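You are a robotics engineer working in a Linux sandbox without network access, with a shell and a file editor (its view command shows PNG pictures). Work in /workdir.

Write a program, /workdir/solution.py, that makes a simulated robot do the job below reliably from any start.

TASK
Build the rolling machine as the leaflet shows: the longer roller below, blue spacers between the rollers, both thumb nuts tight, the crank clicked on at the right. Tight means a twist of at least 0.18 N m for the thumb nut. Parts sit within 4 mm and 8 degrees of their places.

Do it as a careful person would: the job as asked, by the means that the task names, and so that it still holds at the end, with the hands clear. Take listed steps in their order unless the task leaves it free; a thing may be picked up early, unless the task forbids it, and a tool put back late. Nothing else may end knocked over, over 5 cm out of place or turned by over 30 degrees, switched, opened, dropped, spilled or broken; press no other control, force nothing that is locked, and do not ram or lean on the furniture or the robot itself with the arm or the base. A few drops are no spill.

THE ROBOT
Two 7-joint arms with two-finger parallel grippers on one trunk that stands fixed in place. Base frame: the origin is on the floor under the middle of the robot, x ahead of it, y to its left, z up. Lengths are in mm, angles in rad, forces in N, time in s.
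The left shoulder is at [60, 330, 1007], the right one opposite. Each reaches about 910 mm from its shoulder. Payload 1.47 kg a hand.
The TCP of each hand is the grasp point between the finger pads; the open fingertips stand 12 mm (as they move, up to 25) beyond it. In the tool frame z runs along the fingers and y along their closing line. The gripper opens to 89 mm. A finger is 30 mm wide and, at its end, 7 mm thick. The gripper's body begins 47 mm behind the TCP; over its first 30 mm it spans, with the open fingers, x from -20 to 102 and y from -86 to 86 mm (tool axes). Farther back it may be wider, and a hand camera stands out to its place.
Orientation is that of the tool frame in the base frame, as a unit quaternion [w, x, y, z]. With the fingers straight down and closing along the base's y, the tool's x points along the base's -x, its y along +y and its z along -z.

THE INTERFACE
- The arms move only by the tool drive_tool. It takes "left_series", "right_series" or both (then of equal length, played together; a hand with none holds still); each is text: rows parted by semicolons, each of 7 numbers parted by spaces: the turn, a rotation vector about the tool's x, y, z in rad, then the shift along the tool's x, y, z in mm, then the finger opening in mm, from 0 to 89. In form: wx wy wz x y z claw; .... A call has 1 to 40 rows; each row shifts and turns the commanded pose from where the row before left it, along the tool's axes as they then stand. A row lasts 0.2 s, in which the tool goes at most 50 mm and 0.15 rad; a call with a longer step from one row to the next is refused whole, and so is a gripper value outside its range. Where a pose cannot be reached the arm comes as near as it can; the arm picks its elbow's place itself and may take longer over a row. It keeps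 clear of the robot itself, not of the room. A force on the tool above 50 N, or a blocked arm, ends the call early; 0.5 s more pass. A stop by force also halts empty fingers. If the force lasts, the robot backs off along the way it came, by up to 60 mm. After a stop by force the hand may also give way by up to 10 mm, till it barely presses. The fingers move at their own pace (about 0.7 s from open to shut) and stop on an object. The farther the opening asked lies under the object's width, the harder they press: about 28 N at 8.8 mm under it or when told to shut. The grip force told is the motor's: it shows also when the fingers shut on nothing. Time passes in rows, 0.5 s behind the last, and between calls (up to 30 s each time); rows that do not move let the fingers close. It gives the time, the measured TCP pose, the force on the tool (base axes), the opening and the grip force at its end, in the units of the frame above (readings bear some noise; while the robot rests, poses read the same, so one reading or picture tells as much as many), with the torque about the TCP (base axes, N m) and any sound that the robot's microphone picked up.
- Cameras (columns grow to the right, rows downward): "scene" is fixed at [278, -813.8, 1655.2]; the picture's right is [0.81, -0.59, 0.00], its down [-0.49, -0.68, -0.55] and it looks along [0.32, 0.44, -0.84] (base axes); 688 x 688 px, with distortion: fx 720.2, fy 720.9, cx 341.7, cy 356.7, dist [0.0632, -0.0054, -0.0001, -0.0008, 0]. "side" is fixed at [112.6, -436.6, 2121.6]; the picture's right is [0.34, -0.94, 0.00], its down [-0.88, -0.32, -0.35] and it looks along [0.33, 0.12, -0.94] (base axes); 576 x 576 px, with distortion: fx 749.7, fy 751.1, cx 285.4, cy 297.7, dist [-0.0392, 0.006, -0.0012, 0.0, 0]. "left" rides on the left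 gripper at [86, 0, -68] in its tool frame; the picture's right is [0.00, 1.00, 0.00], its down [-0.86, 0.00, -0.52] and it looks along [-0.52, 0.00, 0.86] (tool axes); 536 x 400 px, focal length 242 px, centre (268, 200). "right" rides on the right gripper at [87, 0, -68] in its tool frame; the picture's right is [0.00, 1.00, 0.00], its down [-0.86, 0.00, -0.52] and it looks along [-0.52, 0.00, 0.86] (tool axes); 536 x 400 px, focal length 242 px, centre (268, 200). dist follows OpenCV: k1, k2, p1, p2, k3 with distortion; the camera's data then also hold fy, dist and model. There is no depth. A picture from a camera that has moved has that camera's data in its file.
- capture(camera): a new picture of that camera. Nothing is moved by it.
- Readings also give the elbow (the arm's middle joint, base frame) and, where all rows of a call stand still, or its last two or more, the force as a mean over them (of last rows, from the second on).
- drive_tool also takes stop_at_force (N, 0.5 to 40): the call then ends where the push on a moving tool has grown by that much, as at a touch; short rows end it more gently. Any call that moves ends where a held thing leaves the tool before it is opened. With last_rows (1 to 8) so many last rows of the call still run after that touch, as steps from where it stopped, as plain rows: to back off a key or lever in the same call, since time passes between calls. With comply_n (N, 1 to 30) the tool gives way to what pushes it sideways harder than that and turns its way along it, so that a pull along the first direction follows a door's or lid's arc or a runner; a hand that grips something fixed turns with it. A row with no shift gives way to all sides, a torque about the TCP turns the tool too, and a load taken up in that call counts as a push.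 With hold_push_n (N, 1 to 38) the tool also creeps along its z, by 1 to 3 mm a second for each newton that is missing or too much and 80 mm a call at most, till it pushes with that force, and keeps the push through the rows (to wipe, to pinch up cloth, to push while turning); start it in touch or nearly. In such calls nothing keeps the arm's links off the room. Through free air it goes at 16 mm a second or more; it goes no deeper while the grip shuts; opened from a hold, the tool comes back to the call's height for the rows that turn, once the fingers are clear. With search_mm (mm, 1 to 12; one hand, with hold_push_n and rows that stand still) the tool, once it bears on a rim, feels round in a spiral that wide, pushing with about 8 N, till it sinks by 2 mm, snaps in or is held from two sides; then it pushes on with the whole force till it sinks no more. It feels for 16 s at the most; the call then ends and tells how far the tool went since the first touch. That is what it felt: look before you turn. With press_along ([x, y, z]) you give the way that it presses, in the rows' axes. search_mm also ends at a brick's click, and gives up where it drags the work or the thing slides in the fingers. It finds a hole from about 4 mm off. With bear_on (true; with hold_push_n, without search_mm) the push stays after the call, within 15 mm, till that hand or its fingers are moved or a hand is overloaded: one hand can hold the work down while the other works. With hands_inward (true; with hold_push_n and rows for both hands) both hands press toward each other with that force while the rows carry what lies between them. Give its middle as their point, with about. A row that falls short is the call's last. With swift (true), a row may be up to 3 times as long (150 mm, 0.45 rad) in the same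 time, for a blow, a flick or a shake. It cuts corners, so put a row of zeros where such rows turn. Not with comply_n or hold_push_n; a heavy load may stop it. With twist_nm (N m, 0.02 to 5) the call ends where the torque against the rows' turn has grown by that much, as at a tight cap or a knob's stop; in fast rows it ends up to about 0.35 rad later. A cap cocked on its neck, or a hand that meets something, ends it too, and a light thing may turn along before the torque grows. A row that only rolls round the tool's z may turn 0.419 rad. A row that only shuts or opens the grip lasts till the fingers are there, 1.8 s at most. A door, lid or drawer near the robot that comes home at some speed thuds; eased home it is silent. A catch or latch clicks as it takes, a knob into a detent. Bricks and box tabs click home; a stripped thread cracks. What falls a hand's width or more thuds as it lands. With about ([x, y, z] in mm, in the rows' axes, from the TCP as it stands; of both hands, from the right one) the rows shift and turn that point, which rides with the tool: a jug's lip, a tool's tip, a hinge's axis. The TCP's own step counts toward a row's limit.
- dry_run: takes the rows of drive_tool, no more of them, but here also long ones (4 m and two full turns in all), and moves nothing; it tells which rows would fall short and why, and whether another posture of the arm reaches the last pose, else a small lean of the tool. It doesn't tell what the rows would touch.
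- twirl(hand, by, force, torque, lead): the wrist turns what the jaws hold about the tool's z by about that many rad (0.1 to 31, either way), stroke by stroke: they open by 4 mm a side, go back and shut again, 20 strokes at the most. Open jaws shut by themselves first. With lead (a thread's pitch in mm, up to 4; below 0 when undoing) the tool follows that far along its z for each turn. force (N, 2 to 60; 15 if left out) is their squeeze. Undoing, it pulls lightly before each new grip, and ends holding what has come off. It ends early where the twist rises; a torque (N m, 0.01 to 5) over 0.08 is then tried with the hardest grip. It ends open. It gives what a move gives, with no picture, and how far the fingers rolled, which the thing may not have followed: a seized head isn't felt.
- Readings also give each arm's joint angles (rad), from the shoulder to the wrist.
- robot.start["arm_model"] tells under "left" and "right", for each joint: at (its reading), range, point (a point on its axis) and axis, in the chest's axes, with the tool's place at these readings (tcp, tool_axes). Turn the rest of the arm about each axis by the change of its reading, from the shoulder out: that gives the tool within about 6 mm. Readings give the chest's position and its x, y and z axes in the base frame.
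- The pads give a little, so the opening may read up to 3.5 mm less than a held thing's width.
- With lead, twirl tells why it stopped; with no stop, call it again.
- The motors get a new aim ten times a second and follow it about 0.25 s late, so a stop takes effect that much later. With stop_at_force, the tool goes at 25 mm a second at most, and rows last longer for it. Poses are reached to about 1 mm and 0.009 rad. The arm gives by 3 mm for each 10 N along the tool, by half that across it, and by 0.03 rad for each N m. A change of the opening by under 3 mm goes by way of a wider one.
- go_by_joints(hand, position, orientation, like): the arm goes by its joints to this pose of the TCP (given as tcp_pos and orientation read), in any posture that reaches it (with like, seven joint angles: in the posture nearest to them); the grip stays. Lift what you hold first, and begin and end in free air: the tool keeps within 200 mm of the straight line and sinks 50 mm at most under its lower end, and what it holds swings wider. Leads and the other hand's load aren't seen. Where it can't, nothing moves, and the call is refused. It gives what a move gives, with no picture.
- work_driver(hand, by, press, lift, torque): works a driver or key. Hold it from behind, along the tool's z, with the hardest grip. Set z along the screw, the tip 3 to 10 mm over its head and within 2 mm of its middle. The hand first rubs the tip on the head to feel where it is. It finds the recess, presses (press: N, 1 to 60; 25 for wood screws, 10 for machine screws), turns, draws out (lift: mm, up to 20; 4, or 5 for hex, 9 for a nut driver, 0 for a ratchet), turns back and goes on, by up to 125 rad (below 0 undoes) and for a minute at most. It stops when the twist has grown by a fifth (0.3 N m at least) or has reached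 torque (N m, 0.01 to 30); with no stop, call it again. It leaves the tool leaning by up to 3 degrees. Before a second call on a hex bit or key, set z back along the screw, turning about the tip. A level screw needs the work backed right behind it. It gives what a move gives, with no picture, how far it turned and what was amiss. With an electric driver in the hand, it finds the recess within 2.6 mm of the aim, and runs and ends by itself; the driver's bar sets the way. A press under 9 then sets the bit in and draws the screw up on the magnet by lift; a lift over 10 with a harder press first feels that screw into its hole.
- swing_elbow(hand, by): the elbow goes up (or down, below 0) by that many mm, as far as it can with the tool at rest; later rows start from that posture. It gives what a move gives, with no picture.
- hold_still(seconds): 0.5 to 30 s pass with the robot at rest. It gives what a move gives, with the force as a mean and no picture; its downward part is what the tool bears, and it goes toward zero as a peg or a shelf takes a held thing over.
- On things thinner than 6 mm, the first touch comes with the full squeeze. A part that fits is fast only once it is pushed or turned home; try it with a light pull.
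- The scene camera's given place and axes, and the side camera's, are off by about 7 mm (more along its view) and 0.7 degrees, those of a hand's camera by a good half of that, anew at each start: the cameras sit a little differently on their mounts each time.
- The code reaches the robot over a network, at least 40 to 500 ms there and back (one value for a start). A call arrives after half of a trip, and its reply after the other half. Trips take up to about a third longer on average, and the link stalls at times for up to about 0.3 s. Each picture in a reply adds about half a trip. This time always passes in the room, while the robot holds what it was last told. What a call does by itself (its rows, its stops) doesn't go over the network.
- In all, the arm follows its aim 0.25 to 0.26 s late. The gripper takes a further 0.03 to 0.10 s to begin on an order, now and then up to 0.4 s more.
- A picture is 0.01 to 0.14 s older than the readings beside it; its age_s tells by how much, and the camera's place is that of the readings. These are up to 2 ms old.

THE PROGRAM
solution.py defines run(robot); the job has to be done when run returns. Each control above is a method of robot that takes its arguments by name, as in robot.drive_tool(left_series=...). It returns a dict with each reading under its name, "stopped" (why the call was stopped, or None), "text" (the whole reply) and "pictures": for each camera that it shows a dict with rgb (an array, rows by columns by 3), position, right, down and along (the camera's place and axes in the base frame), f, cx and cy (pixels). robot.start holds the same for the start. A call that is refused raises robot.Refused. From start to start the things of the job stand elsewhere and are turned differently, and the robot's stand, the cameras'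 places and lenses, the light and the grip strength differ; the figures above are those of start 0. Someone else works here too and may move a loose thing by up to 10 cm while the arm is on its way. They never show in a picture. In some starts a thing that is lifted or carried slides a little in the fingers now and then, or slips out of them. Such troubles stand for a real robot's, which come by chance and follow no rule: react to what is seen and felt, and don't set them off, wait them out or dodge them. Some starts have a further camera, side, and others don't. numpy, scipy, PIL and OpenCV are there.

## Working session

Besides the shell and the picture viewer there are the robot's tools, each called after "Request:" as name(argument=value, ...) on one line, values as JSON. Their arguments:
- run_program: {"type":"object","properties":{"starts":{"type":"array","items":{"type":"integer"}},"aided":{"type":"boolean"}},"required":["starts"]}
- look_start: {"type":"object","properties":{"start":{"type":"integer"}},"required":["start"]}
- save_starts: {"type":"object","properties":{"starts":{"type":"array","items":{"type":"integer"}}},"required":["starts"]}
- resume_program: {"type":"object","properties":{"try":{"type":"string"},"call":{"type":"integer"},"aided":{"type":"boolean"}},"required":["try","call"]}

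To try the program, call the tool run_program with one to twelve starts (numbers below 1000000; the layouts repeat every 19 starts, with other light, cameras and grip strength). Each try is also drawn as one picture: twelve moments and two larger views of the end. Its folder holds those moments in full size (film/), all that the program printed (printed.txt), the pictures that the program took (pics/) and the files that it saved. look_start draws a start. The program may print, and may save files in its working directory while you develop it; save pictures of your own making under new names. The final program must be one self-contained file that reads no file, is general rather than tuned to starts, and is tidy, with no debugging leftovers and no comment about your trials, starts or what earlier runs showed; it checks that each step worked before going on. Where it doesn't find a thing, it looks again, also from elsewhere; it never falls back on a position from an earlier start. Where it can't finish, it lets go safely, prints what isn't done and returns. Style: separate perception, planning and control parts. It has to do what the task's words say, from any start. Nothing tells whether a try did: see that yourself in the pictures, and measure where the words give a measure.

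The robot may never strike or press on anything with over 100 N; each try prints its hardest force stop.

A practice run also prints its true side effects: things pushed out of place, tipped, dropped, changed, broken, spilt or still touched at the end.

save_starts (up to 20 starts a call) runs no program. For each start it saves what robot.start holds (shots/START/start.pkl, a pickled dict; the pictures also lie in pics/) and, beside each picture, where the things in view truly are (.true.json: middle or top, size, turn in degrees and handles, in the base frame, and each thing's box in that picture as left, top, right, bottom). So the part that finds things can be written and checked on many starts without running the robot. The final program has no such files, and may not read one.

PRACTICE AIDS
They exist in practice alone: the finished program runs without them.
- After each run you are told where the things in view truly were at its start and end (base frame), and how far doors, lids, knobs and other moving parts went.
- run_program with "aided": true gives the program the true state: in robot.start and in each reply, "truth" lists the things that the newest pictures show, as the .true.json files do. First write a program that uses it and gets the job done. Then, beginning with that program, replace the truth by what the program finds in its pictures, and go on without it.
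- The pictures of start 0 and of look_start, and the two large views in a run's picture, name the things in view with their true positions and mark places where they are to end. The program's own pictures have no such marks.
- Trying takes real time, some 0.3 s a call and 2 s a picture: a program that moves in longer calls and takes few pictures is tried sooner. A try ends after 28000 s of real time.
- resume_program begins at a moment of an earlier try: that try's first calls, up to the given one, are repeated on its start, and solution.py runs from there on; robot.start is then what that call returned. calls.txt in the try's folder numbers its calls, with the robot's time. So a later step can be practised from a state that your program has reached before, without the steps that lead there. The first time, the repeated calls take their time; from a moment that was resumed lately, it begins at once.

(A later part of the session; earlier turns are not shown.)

View /workdir/pics/a.png

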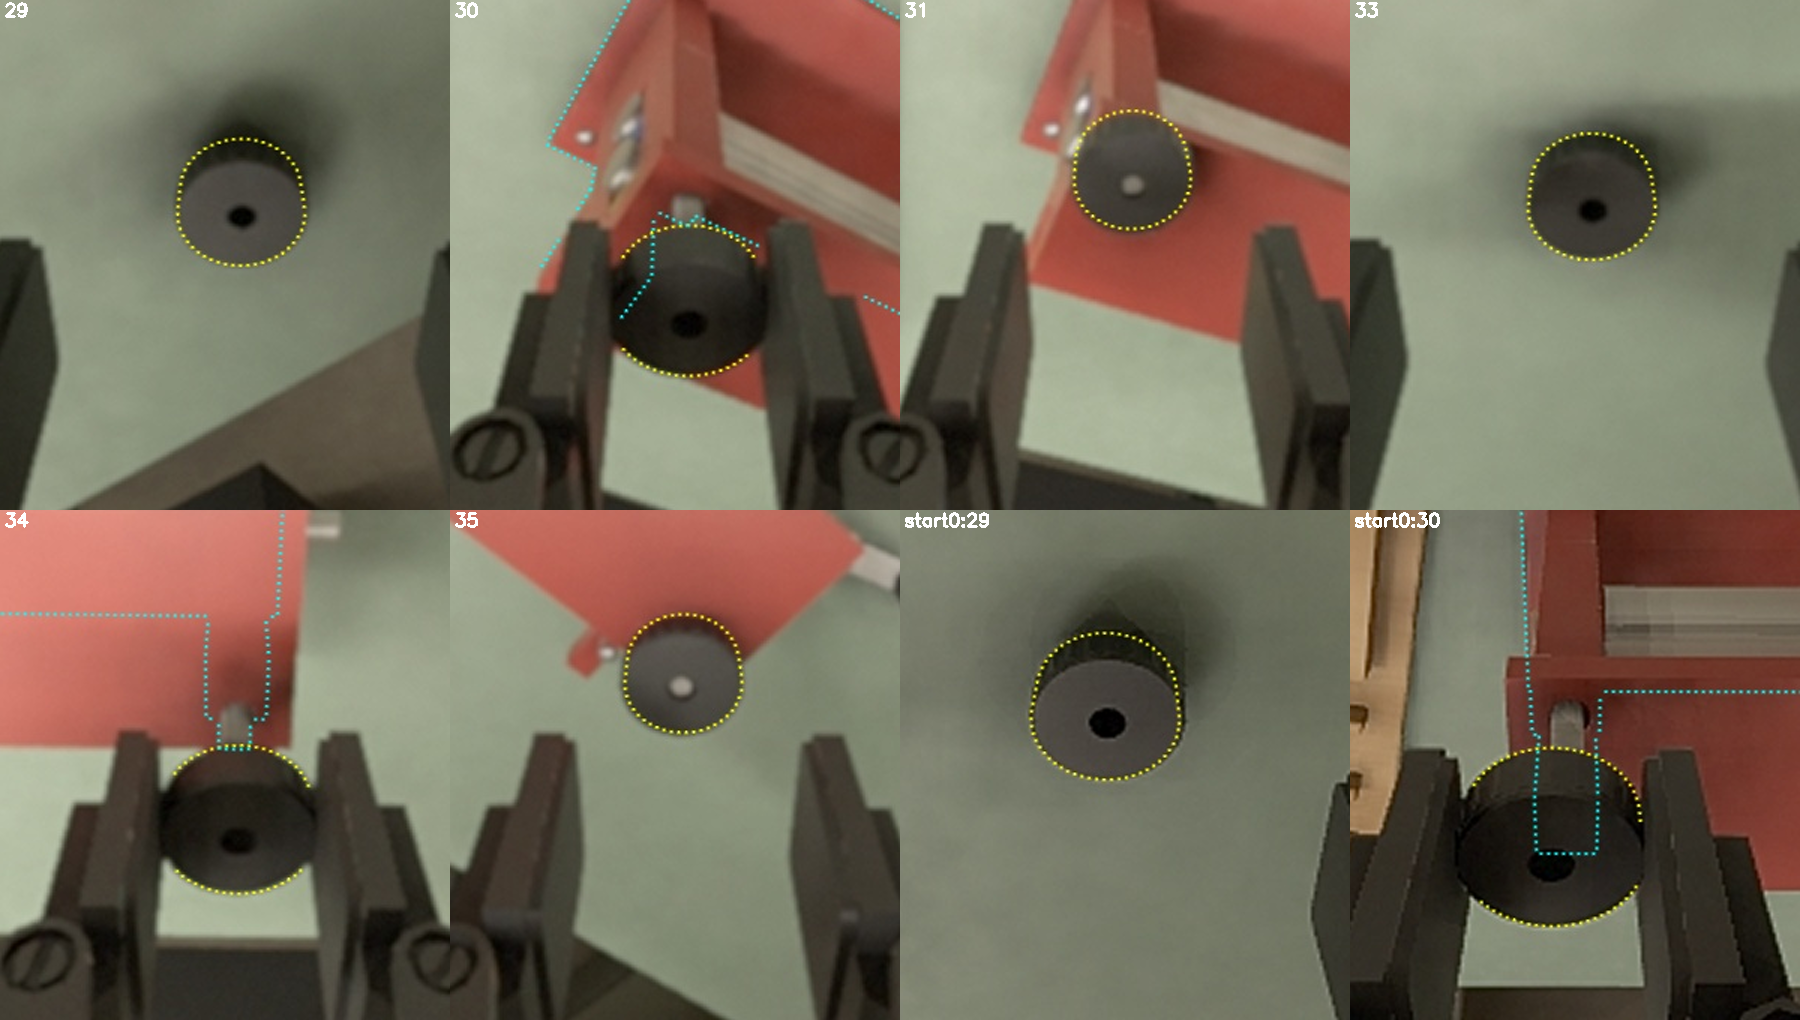

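```bash
cd /workdir && ls && wc -l src/* dev/* && cat src/10_geometry.py
```

```text
dev
pics
runs
shots
solution.py
src
start0
  152 src/10_geometry.py
  431 src/20_perception.py
  145 src/30_planning.py
  100 src/40_control.py
  224 src/50_job.py
   34 dev/ba.py
    4 dev/cal.pkl
   26 dev/cam.py
    9 dev/crop.py
   26 dev/e1.py
   48 dev/e2.py
   16 dev/e3.py
   15 dev/e4.py
   96 dev/fit.py
   57 dev/hook.py
   35 dev/lib0.py
   44 dev/lib1.py
   30 dev/meas.py
    2 dev/mk.sh
   12 dev/mont.py
   22 dev/off.py
   17 dev/t1.py
    7 dev/t10.py
    8 dev/t2.py
   41 dev/t3.py
   14 dev/t4.py
   10 dev/t5.py
   24 dev/t6.py
   14 dev/t7.py
   12 dev/t8.py
   12 dev/t9.py
    1 dev/x0.npy
   15 dev/x1.py
 1703 total
"""Builds the rolling machine of the leaflet with the right arm.

The file has five parts: geometry (poses and the shapes of the kit), perception
(fitting those shapes to pictures), planning (grips that are in reach and clear),
control (guarded moves) and the job (the leaflet's steps, each with its check).
Lengths are in mm; angles are in degrees unless a name or comment says rad.
"""
import functools
import itertools
from dataclasses import dataclass, field

import cv2
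import numpy as np
from scipy.spatial import ConvexHull
from scipy.spatial.transform import Rotation

# =============================================================================
# Geometry
# =============================================================================
X, Y, Z = np.eye(3)


def turn(axis, degrees):
    return Rotation.from_rotvec(np.radians(degrees) * np.asarray(axis, float)).as_matrix()


def pose(position=(0, 0, 0), rotation=None):
    matrix = np.eye(4)
    matrix[:3, 3] = position
    if rotation is not None:
        matrix[:3, :3] = rotation
    return matrix


def inverse(matrix):
    return pose(-matrix[:3, :3].T @ matrix[:3, 3], matrix[:3, :3].T)


def apply(matrix, points):
    return np.asarray(points, float) @ matrix[:3, :3].T + matrix[:3, 3]


def shifted(matrix, shift):
    """The pose, moved along the axes that it is given in."""
    return pose(shift) @ matrix


def nudged(matrix, step):
    """The pose, moved along and turned (rad) about its own axes."""
    return matrix @ pose(step[:3], Rotation.from_rotvec(step[3:6]).as_matrix())


def rotation_vector(matrix):
    return Rotation.from_matrix(matrix[:3, :3]).as_rotvec()


def difference(a, b):
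    """Distance and angle between two poses."""
    return np.linalg.norm(a[:3, 3] - b[:3, 3]), np.degrees(np.linalg.norm(rotation_vector(inverse(a) @ b)))


def heading(vector):
    return np.degrees(np.arctan2(vector[1], vector[0]))


def hand_axes(side, tilt=0.0):
    """Fingers down with the camera towards heading `side`; a positive tilt lifts the camera."""
    return turn(Z, side) @ turn(Y, -tilt) @ np.diag([1.0, -1.0, -1.0])


def box(low, high, bevel=0.0):
    low, high = np.array(low, float), np.array(high, float)
    signs = np.array(list(itertools.product((-1, 1), repeat=3)))
    half = np.abs(high - low) / 2
    insets = bevel * (1 - np.eye(3)) if bevel else [0]
    return np.concatenate([(low + high) / 2 + signs * (half - inset) for inset in insets])


def rod(axis, radius, start, end, bevel=0.6, at=(0, 0, 0)):
    """A cylinder along axis number `axis`."""
    angles = np.linspace(0, 2 * np.pi, 36, endpoint=False)
    rings = ((radius - bevel, start), (radius, start + bevel), (radius, end - bevel), (radius - bevel, end))
    points = [np.c_[r * np.cos(angles), r * np.sin(angles), np.full(len(angles), a)] for r, a in rings]
    return np.roll(np.concatenate(points), axis + 1, axis=1) + at


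def placed(shape, matrix):
    """A shape is a list of convex solids, each given by its corners."""
    return [apply(matrix, solid) for solid in shape]


# The frame's axes: x away from the robot, y along the rollers to the left, z up from the table.
POST_Y, POST_TOP, STUD_X, STUD_TOP = 83.2, 125.3, 19.5, 147.0
PIN_X, PIN_TOP, LEDGE_TOP = -53.0, 91.0, 77.0
LOWER_AXIS, UPPER_AXIS, STUB_ROOT, STUB_END = 69.0, 99.0, 98.0, 112.0
LEFT, RIGHT = 1, -1


def frame_shape():
    solids = [box((-60, -100, 0), (54.8, 100, 7), 0.5)]
    for y in (POST_Y, -POST_Y):
        solids.append(box((-25.9, y - 7, 0), (25.9, y + 7, 61), 0.5))
        solids.append(box((-72, y - 5, 65.7), (-24, y + 5, LEDGE_TOP), 0.5))
        solids += [box((s * 8.6, y - 7, 0), (s * 25.9, y + 7, POST_TOP), 0.6) for s in (-1, 1)]
    return solids


def slider_shape(height):
    return [box((-7.9, -6.9, 0), (7.9, 6.9, height), 0.8), box((-11.9, -2.3, 0), (11.9, 2.3, height), 0.8)]


FRAME = frame_shape()
STUDS = [rod(2, 3, POST_TOP, STUD_TOP, at=(s * STUD_X, s * POST_Y, 0)) for s in (LEFT, RIGHT)]
PINS = [rod(2, 3, LEDGE_TOP, PIN_TOP, at=(PIN_X, s * POST_Y, 0)) for s in (LEFT, RIGHT)]
ROLLER_BODY = rod(1, 14, -75, 75, 1.0)
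CRANK_THROW = 45.0
SHAPES = {
    "drive roller": [ROLLER_BODY, rod(1, 8, -STUB_ROOT, 93, 1.0), rod(1, 5, -STUB_END, 0, 1.0)],
    "plain roller": [ROLLER_BODY, rod(1, 8, -93, 93, 1.0)],
    "bridge plate": [box((-28, -95, 0), (28, 95, 8), 0.3)],
    "feed plate": [box((-23, -95, 0), (23, 95, 4), 0.3)] + [box((-23, s * 65, 0), (23, s * 69, 16), 0.5) for s in (-1, 1)],
    "spacer": slider_shape(14),
    "pressure block": slider_shape(18),
    "thumb nut": [rod(2, 13.4, 3, 14, 0.8), rod(2, 7, 0, 4, 0.5)],
    "crank": [rod(2, 11, 0, 18, 1.0), box((0, -8, 0), (53, 8, 6), 1.0), rod(2, 8, 6, 42, 1.5, at=(CRANK_THROW, 0, 0))],
}

LONG_PARTS = ("drive roller", "plain roller", "bridge plate", "feed plate")

CAMERA_BODY = box((50, -24, -112), (106, 24, -54))
CAMERA_IN_TOOL = np.array([87.0, 0.0, -68.0])
OPEN = 89.0


def fingertip(opening):
    """How far the fingertips stand beyond the TCP; the fingers swing on 55 mm links."""
    return np.sqrt(55.0 ** 2 - (35.5 - (OPEN - opening) / 2) ** 2) - 30.0


def gripper_shape(opening):
    """The fingers, their links and the palm, in tool axes."""
    tip, y = fingertip(opening), opening / 2
    solids = [box((-40, -52, -150), (40, 52, -78))]
    for s in (-1, 1):
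        solids.append(box((-15.5, s * y, tip - 45), (15.5, s * (y + 7), tip)))
        solids.append(box((-11, s * (y + 4), tip - 48), (11, s * (y + 13), tip - 10)))
        solids.append(np.r_[box((-19, s * (y + 3), tip - 54), (19, s * (y + 20), tip - 37)),
                            box((-19, s * (y + 17), tip - 70), (19, s * (y + 35), tip - 54)),
                            box((-19, s * 8, -92), (19, s * 48, -80))])
    return solids
```

```bash
cd /workdir && cat src/20_perception.py
```

```text
# =============================================================================
# Perception
# =============================================================================
def chroma(colours):
    """Log red/green and log blue/green: these don't change with brightness."""
    logs = np.log(colours + 5.0)
    return np.stack([logs[..., 0] - logs[..., 1], logs[..., 2] - logs[..., 1]], axis=-1)


def ramp(value, zero, one):
    return np.clip((value - zero) / (one - zero), 0, 1)


@dataclass
class Lens:
    """What is learnt of the hand camera: its offset on the mount, and the table's hue in it."""
    mount: np.ndarray = field(default_factory=lambda: np.zeros(6))
    table_hue: np.ndarray = field(default_factory=lambda: np.zeros(2))


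TABLE_GUESS = 740.0
PALM_IN_VIEW = box((30, -50, -75), (45, 50, -53))
MATERIALS = {"frame": "red", "bridge plate": "red", "spacer": "blue", "pressure block": "brass", "crank": "grey",
             "thumb nut": "black", "drive roller": "grey", "plain roller": "grey", "feed plate": "grey"}


class View:
    """One picture of the hand camera, with the tool's pose and what the hand hides in it."""

    def __init__(self, picture, tool, opening, lens):
        self.image = picture["rgb"].astype(np.float32)
        self.size = np.array(self.image.shape[1::-1])
        u, _, v = np.linalg.svd(np.array([picture["right"], picture["down"], picture["along"]], float).T)
        self.given = pose(picture["position"], u @ v)
        self.focal = picture["f"]
        self.centre = np.array([picture["cx"], picture["cy"]]) - 0.5
        self.tool, self.lens = tool, lens
        self.hand = placed([*gripper_shape(opening), PALM_IN_VIEW], tool)
        self._smooth = cv2.GaussianBlur(self.image, (0, 0), 0.8)
        self._maps = {}
        on_table = self.likeness("table") > 0.5
        self.table_light = np.median(self._smooth[on_table, 1]) if np.count_nonzero(on_table) > 2000 else 120.0

    @property
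    def camera(self):
        return nudged(self.given, self.lens.mount)

    def project(self, points, camera=None):
        local = apply(inverse(self.camera if camera is None else camera), points)
        return local[..., :2] / np.maximum(local[..., 2:], 4.0) * self.focal + self.centre

    def on_level(self, pixel, z):
        """The point at height z that the pixel shows."""
        camera = self.camera
        ray = camera[:3, :3] @ np.append((np.asarray(pixel) - self.centre) / self.focal, 1)
        return camera[:3, 3] + ray * (z - camera[2, 3]) / min(ray[2], -1e-3)

    def scale_at(self, point):
        """Pixels per mm."""
        return self.focal / max(apply(inverse(self.camera), point)[2], 20.0)

    def shows(self, point, margin=0):
        pixel = self.project(point)
        ahead = apply(inverse(self.camera), point)[2] > 20
        return ahead and np.all(pixel > margin) and np.all(pixel < self.size - 1 - margin)

    def silhouette(self, solids, grow=0):
        mask = np.zeros(self.image.shape[:2], np.uint8)
        for solid in solids:
            hull = cv2.convexHull(self.project(solid).astype(np.float32))
            cv2.fillConvexPoly(mask, np.int32(np.round(hull * 8)), 1, shift=3)
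        if grow:
            mask = cv2.dilate(mask, cv2.getStructuringElement(cv2.MORPH_ELLIPSE, (2 * grow + 1,) * 2))
        return mask > 0

    def likeness_of(self, colours, material):
        """From 0 to 1: how much the colours look like the material."""
        hue = chroma(colours) - self.lens.table_hue
        red, blue, light = hue[..., 0], hue[..., 1], colours[..., 1]
        if material == "table":
            return ramp(np.abs(red), 0.09, 0.04) * ramp(np.abs(blue), 0.14, 0.07) * ramp(light, 25, 45)
        if material == "red":
            return ramp(red + 1.2 * np.minimum(blue, 0), 0.2, 0.5) * ramp(red, 0.3, 0.6)
        if material == "blue":
            return ramp(blue - red, 0.15, 0.55)
        if material == "brass":
            return np.maximum(ramp(-blue - 1.1 * np.abs(red), 0.04, 0.25), ramp(light, 205, 230))
        light = light / self.table_light
        neutral = ramp(red + 0.5 * blue, 0.04, 0.12) * ramp(red, -0.05, 0.03)
        if material == "black":
            neutral = neutral * ramp(light, 0.95, 0.7)
        return np.maximum(neutral, ramp(light, 0.5, 0.33)) * ramp(np.abs(red - blue), 0.6, 0.35)

    def likeness(self, material):
        if material not in self._maps:
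            self._maps[material] = self.likeness_of(self._smooth, material).astype(np.float32)
        return self._maps[material]


def learn_table_hue(view):
    """The table is the greenest of the large, lit areas."""
    colours = cv2.GaussianBlur(view.image, (0, 0), 2).reshape(-1, 3)
    hues = chroma(colours[colours[:, 1] > np.percentile(colours[:, 1], 45)])
    return np.median(hues[hues[:, 0] < np.percentile(hues[:, 0], 55)], axis=0)


def outline(view, solids, covers=(), spacing=2.5):
    """Points on the outline of the solids, with their pixels and outward normals in the picture."""
    camera = view.camera
    hulls = []
    for solid in [*solids, *covers]:
        pixels = view.project(solid, camera)
        order = cv2.convexHull(pixels.astype(np.float32), returnPoints=False).ravel()
        sides = np.roll(pixels[order], -1, axis=0) - pixels[order]
        lengths = np.maximum(np.linalg.norm(sides, axis=1), 1e-9)
        hulls.append((solid[order], pixels[order], lengths, np.c_[sides[:, 1], -sides[:, 0]] / lengths[:, None]))
    found = []
    for number, (corners, _, lengths, normals) in enumerate(hulls[:len(solids)]):
        depths = apply(inverse(camera), corners)[:, 2]
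        if depths.min() < 15:
            continue
        run = np.r_[0, np.cumsum(lengths)]
        stations = np.arange(spacing / 2, run[-1], spacing)
        side = np.searchsorted(run, stations) - 1
        after = (side + 1) % len(corners)
        share = (stations - run[side]) / lengths[side]
        share = share / depths[after] / (share / depths[after] + (1 - share) / depths[side])
        points = corners[side] + (corners[after] - corners[side]) * share[:, None]
        pixels, normals = view.project(points, camera), normals[side]
        keep = np.all((pixels > 4) & (pixels < view.size - 5), axis=1)
        for other, (_, starts, _, faces) in enumerate(hulls):
            if other != number:
                margin = -0.3 if other < len(solids) else 2.0
                limits = (starts * faces).sum(axis=1)
                keep &= (pixels @ faces.T - limits).max(axis=1) > margin
                keep &= ((pixels + 2.5 * normals) @ faces.T - limits).max(axis=1) > 0.5
        found.append((points[keep], pixels[keep], normals[keep]))
    return [np.concatenate(column) for column in zip(*found)] if found else [np.zeros((0, n)) for n in (3, 2, 2)]


def find_edges(view, pixels, normals, reach, material):
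    """Where the material ends along each normal (px from the given pixel), and how clearly (0 to 1)."""
    steps = np.arange(-reach - 3, reach + 3.01, 0.5)
    grid = (pixels[:, None] + normals[:, None] * steps[None, :, None]).astype(np.float32)
    colours = cv2.remap(view.image, grid[..., 0], grid[..., 1], cv2.INTER_LINEAR, borderMode=cv2.BORDER_REPLICATE)
    windows = np.lib.stride_tricks.sliding_window_view(colours, 13, axis=1)
    inner, outer = windows[..., 1:4].mean(axis=-1), windows[..., 9:12].mean(axis=-1)
    clarity = view.likeness_of(inner, material) - view.likeness_of(outer, material)
    dimmer = ramp((outer[..., 1] + 5) / (inner[..., 1] + 5), 1.1, 1.4) * view.likeness_of(outer, "table")
    clarity = np.maximum(clarity, dimmer)
    contrast = np.linalg.norm(windows[..., 4:6].mean(axis=-1) - windows[..., 7:9].mean(axis=-1), axis=-1)
    merit = clarity * np.sqrt(contrast / (inner + outer + 10).mean(axis=-1)) / (1 + 0.5 * (steps[6:-6] / reach) ** 2)
    rows, best = np.arange(len(pixels)), merit.argmax(axis=1)
    inner, outer, window = inner[rows, best], outer[rows, best], windows[rows, best]
    change = inner - outer
    share = np.einsum("nck,nc->nk", window - outer[..., None], change) / ((change ** 2).sum(axis=1)[:, None] + 1e-6)
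    return steps[best + 6] + np.clip((share[:, 2:11].sum(axis=1) - 4.5) * 0.5, -1.5, 1.5), clarity[rows, best]


def robust_solve(residuals, start, prior, spread, softness, rounds=3):
    """Gauss-Newton with Cauchy weights; the unknowns are held to `prior` within `spread`."""
    free = np.flatnonzero(spread)
    x = start.copy()
    for _ in range(rounds):
        values = residuals(x)
        slopes = np.array([(residuals(x + 1e-3 * spread * np.eye(len(x))[k]) - values) * 1e3 for k in free]).T
        weights = 1 / (1 + (values / softness) ** 2)
        normal = slopes.T @ (slopes * weights[:, None]) + np.eye(len(free))
        pull = slopes.T @ (weights * values) + (x - prior)[free] / spread[free]
        x[free] -= spread[free] * np.linalg.solve(normal, pull)
    return x


@dataclass
class Fit:
    pose: np.ndarray
    support: float      # the share of the visible outline that was found in the pictures
    points: int         # how many outline points were visible


def fit_outline(views, shape, material, guess, spread, reach, covers=(), calibrate=False):
    """Moves the shape from `guess` till its outline lies on the edges in the views.

    `spread` tells how far it may be off along (mm) and about (degrees) its own axes, `reach` how far (mm)
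    edges are sought. With `calibrate` the camera's place on its mount is fitted as well.
    """
    lens = views[0].lens
    spread = np.r_[spread[:3], np.radians(spread[3:]), [5, 5, 8, 0.01, 0.01, 0.01] if calibrate else np.zeros(6)]
    x, prior = np.r_[np.zeros(6), lens.mount], np.zeros(12)
    support, visible = 0.0, 0
    for stage in (reach, reach, reach / 2, reach / 4, 0, 0):
        current = nudged(guess, x)
        seen, visible = [], 0
        for view in views:
            points, pixels, normals = outline(view, placed(shape, current), [*view.hand, *covers])
            visible += len(points)
            if len(points):
                pixel_reach = np.ceil(max(2.0, stage * view.scale_at(current[:3, 3])))
                offsets, clarity = find_edges(view, pixels, normals, pixel_reach, material)
                good = clarity > 0.3
                edges = pixels + normals * offsets[:, None]
                seen.append((view, apply(inverse(current), points[good]), edges[good], normals[good], pixel_reach))
        if sum(len(entry[1]) for entry in seen) < 8:
            return Fit(guess, 0.0, visible)

        def residuals(values):
            moved = nudged(guess, values)
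            return np.concatenate([((view.project(apply(moved, local), nudged(view.given, values[6:])) - edges)
                                    * normals).sum(axis=1) for view, local, edges, normals, _ in seen])

        x = robust_solve(residuals, x, prior, spread, max(entry[4] for entry in seen) / 4)
        lens.mount = x[6:].copy()
        support = np.count_nonzero(np.abs(residuals(x)) < 1.0) / visible
    return Fit(nudged(guess, x), support, visible)


def likeness_within(views, solids, material, covers=()):
    """The mean likeness of what the views show where the solids would be; None if they show too little."""
    values = [view.likeness(material)[view.silhouette(solids) & ~view.silhouette([*view.hand, *covers], 2)]
              for view in views if view.shows(np.concatenate(solids).mean(axis=0))]
    values = np.concatenate(values) if values else []
    return float(np.mean(values)) if len(values) >= 12 else None


class TopMap:
    """A rectangle of the table on which the views are laid out, as seen from above."""
    CELL = 2.0

    def __init__(self, low, high):
        self.origin = np.array(low[:2], float)
        self.cells = tuple(int(n) for n in (np.array(high[:2]) - self.origin) / self.CELL)

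    def points(self, z):
        flat = self.origin + np.moveaxis(np.indices(self.cells), 0, -1) * self.CELL
        return np.dstack([flat, np.full(self.cells, z)])

    def layers(self, views, material, z, covers=()):
        """Each view's likeness to the material at height z, NaN where it doesn't show the cell."""
        points = self.points(z)
        layers = []
        for view in views:
            values = np.where(view.silhouette([*view.hand, *covers], 4), np.nan, view.likeness(material))
            pixels = view.project(points).astype(np.float32)
            layers.append(cv2.remap(values, pixels[..., 0], pixels[..., 1], cv2.INTER_LINEAR, borderValue=np.nan))
        return np.array(layers)

    def agreed(self, views, material, z, covers=()):
        """High where the views that show a cell agree on the material."""
        layers = self.layers(views, material, z, covers)
        mean = np.nansum(layers, axis=0) / np.maximum(np.isfinite(layers).sum(axis=0), 1)
        return np.float32(mean + np.nan_to_num(np.fmin.reduce(layers))) / 2

    def footprint(self, shape, yaw, radius):
        mask = np.zeros((2 * radius + 1,) * 2, np.uint8)
        for solid in placed(shape, pose(rotation=turn(Z, yaw))):
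            hull = cv2.convexHull((solid[:, 1::-1] / self.CELL + radius).astype(np.float32))
            hull -= 0.2 * np.sign(hull - hull.mean(axis=0))
            cv2.fillConvexPoly(mask, np.int32(np.round(hull * 8)), 1, shift=3)
        return mask

    def matches(self, values, shape, yaws, count):
        """The best places for the shape's footprint, as (score, x, y, yaw)."""
        radius = int(max(np.linalg.norm(solid[:, :2], axis=1).max() for solid in shape) / self.CELL) + 5
        best, best_yaw = np.full(values.shape, -1.0), np.zeros(values.shape)
        for yaw in yaws:
            inside = self.footprint(shape, yaw, radius)
            ring = cv2.dilate(inside, np.ones((7, 7), np.uint8)) - inside
            score = cv2.filter2D(values, -1, np.float32(inside / inside.sum() - ring / ring.sum()),
                                 borderType=cv2.BORDER_CONSTANT)
            best_yaw[score > best] = yaw
            best = np.maximum(best, score)
        found = []
        for _ in range(count):
            cell = np.unravel_index(best.argmax(), best.shape)
            found.append((best[cell], *(self.origin + self.CELL * np.array(cell)), best_yaw[cell]))
            taken = np.zeros(np.add(best.shape, 2 * radius), np.uint8)
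            window = tuple(slice(k, k + 2 * radius + 1) for k in cell)
            taken[window] = self.footprint(shape, best_yaw[cell], radius)
            best[cv2.dilate(taken, np.ones((7, 7), np.uint8))[radius:-radius, radius:-radius] > 0] = -1.0
        return found


WORKSPACE = TopMap((200, -820), (950, 140))


def find_frame(views):
    """The frame's rough pose, found by its base plate."""
    fits = []
    for _, x, y, yaw in WORKSPACE.matches(WORKSPACE.agreed(views, "red", TABLE_GUESS + 7), FRAME[:1], range(-28, 29, 4), 2):
        fits.append(fit_outline(views, FRAME, "red", pose((x, y, TABLE_GUESS), turn(Z, yaw)), (20, 20, 10, 0, 0, 5), 15))
    return max(fits, key=lambda fit: fit.support)


def find_leaflet(views, frame):
    """The leaflet's stand as a wedge, found by the edge at which the table ends behind the frame."""
    area = TopMap(frame[:3, 3] + (60, -330, 0), frame[:3, 3] + (400, 330, 0))
    layers = area.layers(views, "table", frame[2, 3], placed(FRAME, frame))
    hidden = np.uint8(np.nan_to_num(np.fmax.reduce(layers)) < 0.3)
    hidden = cv2.morphologyEx(hidden, cv2.MORPH_OPEN, np.ones((15, 15), np.uint8))
    columns = np.arange(area.cells[1])
    depth = np.cumprod(hidden[::-1], axis=0).sum(axis=0)
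    edge = area.origin + area.CELL * np.c_[area.cells[0] - depth, columns]
    behind = np.abs(edge[:, 1] - frame[1, 3]) < 50
    slope, offset = np.polyfit(edge[behind, 1], edge[behind, 0], 1)
    on_line = edge[np.abs(edge[:, 0] - offset - slope * edge[:, 1]) < 12, 1]
    low, high = on_line.min() - 10, on_line.max() + 10
    corners = [(offset + slope * y + back, y, frame[2, 3] + up) for y in (low, high) for back, up in ((0, 0), (155, 275), (300, 0))]
    return np.array(corners)


@dataclass(eq=False)
class Part:
    kind: str
    pose: np.ndarray
    support: float = 1.0

    @property
    def solids(self):
        return placed(SHAPES[self.kind], self.pose)

    @property
    def middle(self):
        return np.concatenate(self.solids).mean(axis=0)


def refit(views, part, covers, reach=4.0, rise=0.5):
    """The part's pose once more, as it rests: free to slide and turn, and to be `rise` higher or lower."""
    upright = pose(part.pose[:3, 3])
    shape = placed(SHAPES[part.kind], inverse(upright) @ part.pose)
    fit = fit_outline(views, shape, MATERIALS[part.kind], upright, (reach, reach, rise, 0, 0, 15), reach, covers)
    return Part(part.kind, fit.pose @ inverse(upright) @ part.pose, fit.support if fit.points > 15 else 0.0)


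def clearest(views, solids, covers, count=4):
    """The views that show the solids largest and least hidden."""
    def worth(view):
        mask = view.silhouette(solids)
        free = np.count_nonzero(mask & ~view.silhouette([*view.hand, *covers], 2)) / max(np.count_nonzero(mask), 1)
        framed = np.mean([view.shows(point, 5) for point in corners[::max(len(corners) // 12, 1)]])
        return (free * framed) ** 4 * view.scale_at(corners[0])

    corners = np.concatenate(solids)
    ranked = sorted(((worth(view), number) for number, view in enumerate(views) if view.shows(corners.mean(axis=0))))
    return [views[number] for value, number in ranked[::-1][:count] if value > 0.01]


def tell_roller(views, roller, covers):
    """The roller under its right name, with a stub on its negative y."""
    for half_turn in (0, 180):
        turned = roller.pose @ pose(rotation=turn(Z, half_turn))
        if (likeness_within(views, placed([rod(1, 4, 1 - STUB_END, -STUB_ROOT)], turned), "grey", covers) or 0) > 0.5:
            return Part("drive roller", turned, roller.support)
    return roller


def find_long_parts(views, kind, area, table, covers):
    """Rollers and plates are found by their footprints."""
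    sought = "plain roller" if "roller" in kind else kind
    rest = pose((0, 0, table + (22 if "roller" in kind else 20)))
    shape = placed(SHAPES[sought], rest)
    values = area.agreed(views, MATERIALS[kind], shape[0][:, 2].mean(), covers)
    found = []
    for score, x, y, yaw in area.matches(values, shape, range(0, 180, 3), 3):
        guess = Part(sought, pose((x, y, 0), turn(Z, yaw)) @ rest)
        chosen = clearest(views, guess.solids, covers) if score > 0.35 else []
        if chosen:
            part = refit(chosen, guess, covers, 6.0)
            part.support *= likeness_within(chosen, part.solids, MATERIALS[kind], covers) or 0
            found.append(tell_roller(chosen, part, covers) if "roller" in kind else part)
    return [part for part in found if part.kind == kind]


def centre_of(mask):
    moments = cv2.moments(np.uint8(mask), True)
    return np.array([moments["m10"], moments["m01"]]) / max(moments["m00"], 1)


def match_blob(view, kind, place):
    """Ways in which the part may lie at the place, as (overlap with the blob in the picture, part)."""
    labels = cv2.connectedComponents(np.uint8(view.likeness(MATERIALS[kind]) > 0.5))[1]
    touched = labels[view.silhouette([box(place + (-6, -6, 3), place + (6, 6, 9))])]
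    if not touched.any():
        return []
    blob = labels == np.bincount(touched[touched > 0]).argmax()
    middle = view.on_level(centre_of(blob), place[2] + 8)
    ways = []
    for lie, yaws in LIES[kind]:
        for yaw in yaws:
            part = Part(kind, pose(place, turn(Z, yaw)) @ lie)
            part.pose = shifted(part.pose, middle - view.on_level(centre_of(view.silhouette(part.solids)), place[2] + 8))
            mask = view.silhouette(part.solids)
            ways.append((np.count_nonzero(mask & blob) / np.count_nonzero(mask | blob), part))
    return sorted(ways, key=lambda way: -way[0])


def find_small_parts(views, kind, area, table, covers):
    """Small parts are blobs of their material with table all round."""
    values = area.agreed(views, MATERIALS[kind], table + 6, covers)
    ground = np.nan_to_num(np.fmax.reduce(area.layers(views, "table", table, covers)), nan=0.5)
    values = cv2.blur(values, (7, 7)) * ramp(cv2.blur(ground, (45, 45)), 0.5, 0.65)
    found = []
    for _ in range(12):
        cell = np.unravel_index(values.argmax(), values.shape)
        if values[cell] < 0.35:
            break
        cv2.circle(values, (int(cell[1]), int(cell[0])), 12, 0, -1)
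        place = np.append(area.origin + area.CELL * np.array(cell), table)
        chosen = clearest(views, [box(place - (15, 15, 0), place + 15)], covers)
        ways = sorted((way for view in chosen[:2] for way in match_blob(view, kind, place)[:2]), key=lambda way: -way[0])
        tries = [(overlap, refit(chosen, part, covers)) for overlap, part in ways[:3] if overlap > 0.45]
        if tries:
            overlap, part = max(tries, key=lambda entry: entry[0] * entry[1].support)
            part.support *= overlap ** 0.5
            found.append(part)
    return found


def find_parts(views, kind, area, table, covers):
    """The parts of this kind that the views show within the area, the best seen first."""
    finder = find_long_parts if kind in LONG_PARTS else find_small_parts
    distinct = []
    for part in sorted(finder(views, kind, area, table, covers), key=lambda part: -part.support):
        if all(np.linalg.norm(part.middle - other.middle) > 12 for other in distinct):
            distinct.append(part)
    return distinct


LIES = {"spacer": [(pose(), range(0, 180, 15))], "pressure block": [(pose(), range(0, 180, 15))],
        "thumb nut": [(pose(), [0])], "crank": [(pose((-21, 0, 0)), range(0, 360, 12))]}
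```

```bash
cd /workdir && cat src/30_planning.py src/40_control.py
```

```text
# =============================================================================
# Planning
# =============================================================================
class Kinematics:
    """The arm's joint angles for a tool pose, in the posture with the elbow up."""
    USUAL = np.array([0.0, -0.3, 0.0, 1.9, 0.0, 1.0, 0.0])

    def __init__(self, start, name):
        model = start["arm_model"][name]
        chest = np.array(start["chest position"])
        self.at, self.limits = np.array(model["at"]), np.array(model["range"])
        self.axes = np.array(model["axis"]) / np.linalg.norm(model["axis"], axis=1)[:, None]
        self.points = np.array(model["point"]) + chest
        self.tool = pose(model["tcp"] + chest, Rotation.from_matrix(np.array(model["tool_axes"]).T).as_matrix())

    def forward(self, angles):
        """The tool's pose and its Jacobian, with lengths in units of 300 mm."""
        chain, axes, points = np.eye(4), [], []
        turns = Rotation.from_rotvec(self.axes * (angles - self.at)[:, None]).as_matrix()
        for axis, point, rotation in zip(self.axes, self.points, turns):
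            axes.append(chain[:3, :3] @ axis)
            points.append(apply(chain, point))
            chain = chain @ pose(point - rotation @ point, rotation)
        tool = chain @ self.tool
        return tool, np.r_[np.cross(axes, tool[:3, 3] - np.array(points)).T / 300, np.array(axes).T]

    def solve(self, tool, margin=0.1):
        """Joint angles that keep clear of the limits and of a stretched elbow; None where there are none."""
        bearing = heading(apply(tool, (0, 0, -250)) - self.points[0])
        side = heading(tool[:3, 1]) + 90
        usual = self.USUAL + np.radians([bearing, 0, 0, 0, 0, 0, (bearing - side + 180) % 360 - 180])
        low, high = self.limits[:, 0] + margin, self.limits[:, 1] - margin
        low[3] = 0.72
        angles = usual.copy()
        for step in range(40):
            reached, jacobian = self.forward(angles)
            error = np.r_[(tool[:3, 3] - reached[:3, 3]) / 300, rotation_vector(tool @ inverse(reached))]
            if step > 10 and np.abs(error).max() < 0.003:
                return angles
            drift = 0.4 * (usual - angles) * [0, 0, 1, 0, 0, 0, 0] if step < 10 else np.zeros(7)
            change = drift + jacobian.T @ np.linalg.solve(jacobian @ jacobian.T + 0.003 * np.eye(6), error - jacobian @ drift)
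            angles = np.clip(angles + change / max(1, np.abs(change).max() / 0.4), low, high)
        return None

    def turning_path(self, start, goal):
        """Poses on the straight line to the goal that turn the way the wrist can."""
        ends = [self.solve(tool, 0.0) for tool in (start, goal)]
        if any(angles is None for angles in ends) or abs(ends[0][6] - ends[1][6]) < 1.5:
            return [goal]
        path = [pose(start[:3, 3] + share * (goal[:3, 3] - start[:3, 3]),
                     self.forward(ends[0] + share * (ends[1] - ends[0]))[0][:3, :3]) for share in (0.25, 0.5, 0.75)]
        return [*path, goal]


def surface_points(solid, spacing):
    """Points spread over the faces of a convex solid."""
    points = [solid]
    for a, b, c in solid[ConvexHull(solid).simplices]:
        steps = int(max(np.linalg.norm(b - a), np.linalg.norm(c - a), np.linalg.norm(c - b)) / spacing) + 1
        u, v = np.array([(i, j) for i in range(steps + 1) for j in range(steps + 1 - i)]).T / steps
        points.append(a + np.outer(u, b - a) + np.outer(v, c - a))
    points = np.concatenate(points)
    return points[np.unique(np.round(points / (0.6 * spacing)), axis=0, return_index=True)[1]]


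@functools.cache
def shape_points(kind):
    shape = FRAME + STUDS + PINS if kind == "frame" else SHAPES[kind]
    return np.concatenate([surface_points(solid, 4.0) for solid in shape])


@functools.cache
def hand_faces(opening):
    return [ConvexHull(solid).equations for solid in [*gripper_shape(opening), CAMERA_BODY]]


def clearance(tool, opening, obstacles, floor):
    """The least gap between the hand and the obstacles' points or the floor; fingertips may come near the floor."""
    solids = placed([*gripper_shape(opening), CAMERA_BODY], tool)
    gap = min(solid[:, 2].min() + (10 if number in (1, 4) else 0) for number, solid in enumerate(solids)) - floor
    local = apply(inverse(tool), obstacles)
    local = local[np.all(np.abs(local - (30, 0, -60)) < (100, 110, 110), axis=1)]
    for faces in hand_faces(opening) if len(local) else []:
        gap = min(gap, (local @ faces[:, :3].T + faces[:, 3]).max(axis=1).min())
    return gap


@dataclass
class Grip:
    tool: np.ndarray    # the tool's pose in the part's axes
    width: float
    opening: float      # on the way in and out
    cost: float = 0.0


def grip_at(point, depth, side, tilt, width, opening, cost=0.0, aside=0.0):
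    """A grip that has the part's `point` `depth` behind the shut fingertips and `aside` towards the camera."""
    tool = pose(point, hand_axes(side, tilt)) @ pose((-aside, 0, depth - fingertip(width)))
    return Grip(tool, width, opening, cost)


def fitting_grips(kind):
    """Grips in which the part can be put into the machine."""
    if "roller" in kind:
        return [grip_at((0, 0, 0), 7, side, 15, 28, 48) for side in (90, -90)]
    if kind == "bridge plate":
        return [grip_at((0, 0, 4), 9, side, 0, 56, 76) for side in (90, -90)]
    if kind == "feed plate":
        return [grip_at((0, y, 16), 10.5, side, 0, 4, 20) for y in (67, -67) for side in (0, 180)]
    if kind == "thumb nut":
        return [grip_at((0, 0, 14), 11, side, 0, 27, 46) for side in range(0, 360, 30)]
    if kind == "crank":
        return [grip_at((0, 0, 12.5), 6, 0, 45, 22, 40, aside=-7)]
    height = SHAPES[kind][0][:, 2].max()
    return [grip_at((0, 0, height), 7.5, side, 0, 14, 32) for side in (0, 180)]


def carrying_grips(kind):
    """Grips that will do for laying the part somewhere else."""
    if kind == "crank":
        return [grip_at((0, 0, 12), 9 - tilt / 5, side, tilt, 22, 40, tilt / 30) for side in range(0, 360, 20) for tilt in (0, 15, 30)]
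    return []


def seat(kind, end=0):
    """The part's place in the frame's axes; `end` tells the post, where there are two of a kind."""
    if kind == "crank":
        return pose((0, -STUB_ROOT, LOWER_AXIS), np.array([-Z, X, -Y]).T)
    return pose({"drive roller": (0, 0, LOWER_AXIS), "plain roller": (0, 0, UPPER_AXIS),
                 "spacer": (0, end * POST_Y, LOWER_AXIS + 8), "pressure block": (0, end * POST_Y, UPPER_AXIS + 8),
                 "bridge plate": (0, 0, POST_TOP), "thumb nut": (end * STUD_X, end * POST_Y, POST_TOP + 8),
                 "feed plate": (PIN_X, 0, LEDGE_TOP)}[kind])


def symmetries(kind):
    """Turns about its z that leave the part as it was."""
    turns = {"drive roller": [0], "crank": [0], "thumb nut": range(0, 360, 30)}.get(kind, (0, 180))
    return [pose(rotation=turn(Z, angle)) for angle in turns]


def camera_pose(position, side, tilt):
    """The tool pose that brings the camera to the position."""
    return pose(position, hand_axes(side, tilt)) @ pose(-CAMERA_IN_TOOL)


# =============================================================================
# Control
# =============================================================================
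class Mishap(Exception):
    """A step didn't go as planned; the job may try it again."""


class Hand:
    """Moves of one arm.

    Rows count from the commanded pose, which isn't told, and the joints stick and slip around it.
    So `aim` estimates it from the rows sent and the poses read, with `doubt` as its variance.
    """
    STICKING = 0.4

    def __init__(self, robot, name):
        self.robot, self.name = robot, name
        self.opening = OPEN
        self.take(robot.start)

    def reading(self, key):
        return self.reply[f"{self.name}_{key}"]

    @property
    def pose(self):
        w, x, y, z = self.reading("orientation")
        return pose(self.reading("tcp_pos"), Rotation.from_quat([x, y, z, w]).as_matrix())

    @property
    def width(self):
        return self.reading("gripper_width")

    def take(self, reply):
        """Takes the reply of a call after which the commanded pose is known from the reading alone."""
        self.reply = reply
        self.aim, self.doubt = self.pose, self.STICKING ** 2
        return reply

    def drive(self, rows, **options):
        """Plays rows of turn and shift; False if they were cut short."""
        for first in range(0, len(rows), 40):
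            series = "; ".join(" ".join(f"{value:.5f}" for value in (*row, self.opening)) for row in rows[first:first + 40])
            self.reply = self.robot.drive_tool(**{f"{self.name}_series": series}, **options)
            if self.reply["stopped"]:
                self.take(self.reply)
                return False
        return True

    def move(self, *goals, step=40.0, **options):
        """Goes through the poses on straight lines, `step` mm to a row at most."""
        rows = []
        for goal in goals:
            spin, shift = rotation_vector(inverse(self.aim) @ goal), goal[:3, 3] - self.aim[:3, 3]
            count = int(max(np.linalg.norm(shift) / step, np.linalg.norm(spin) / 0.14)) + 1
            for number in range(count):
                axes = self.aim[:3, :3] @ Rotation.from_rotvec(spin * number / count).as_matrix()
                rows.append(np.r_[spin, axes.T @ shift] / count)
            self.aim = goal
            self.doubt += (0.008 * np.linalg.norm(shift)) ** 2 + (3 * np.linalg.norm(spin)) ** 2 + 0.01
        if not self.drive(rows, **options):
            return False
        miss = inverse(self.aim) @ self.pose
        gain = 1.0 if np.linalg.norm(miss[:3, 3]) > 3 else self.doubt / (self.doubt + self.STICKING ** 2)
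        self.aim = nudged(self.aim, gain * np.r_[miss[:3, 3], rotation_vector(miss)])
        self.doubt = gain * self.STICKING ** 2
        return True

    def shift(self, by, **options):
        return self.move(shifted(self.aim, by), **options)

    def settle(self, goal, rounds=4):
        """Goes to a near pose as exactly as the arm can; False if it stays far off."""
        for _ in range(rounds):
            self.move(goal, step=15)
            distance, angle = difference(self.pose, goal)
            if distance < 0.5 and angle < 0.3 and self.doubt < 0.08:
                break
        return difference(self.pose, goal)[0] < 3

    def feel(self, by, force, step=3.0):
        """Goes by the given shift or till a touch; returns how much of the way is left."""
        goal = shifted(self.aim, by)
        self.move(goal, step=step, stop_at_force=force)
        return (goal[:3, 3] - self.pose[:3, 3]) @ np.asarray(by) / np.linalg.norm(by)

    def set_opening(self, opening):
        self.opening = opening
        self.drive([np.zeros(6)])
        return self.width

    def swing(self, goal, angles):
        """Goes by the joints, into the posture nearest to the angles."""
        x, y, z, w = Rotation.from_matrix(goal[:3, :3]).as_quat().tolist()
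        self.take(self.robot.go_by_joints(hand=self.name, position=goal[:3, 3].tolist(), orientation=[w, x, y, z],
                                          like=[float(angle) for angle in angles]))

    def picture(self):
        return self.robot.capture(camera=self.name)["pictures"][self.name]
```

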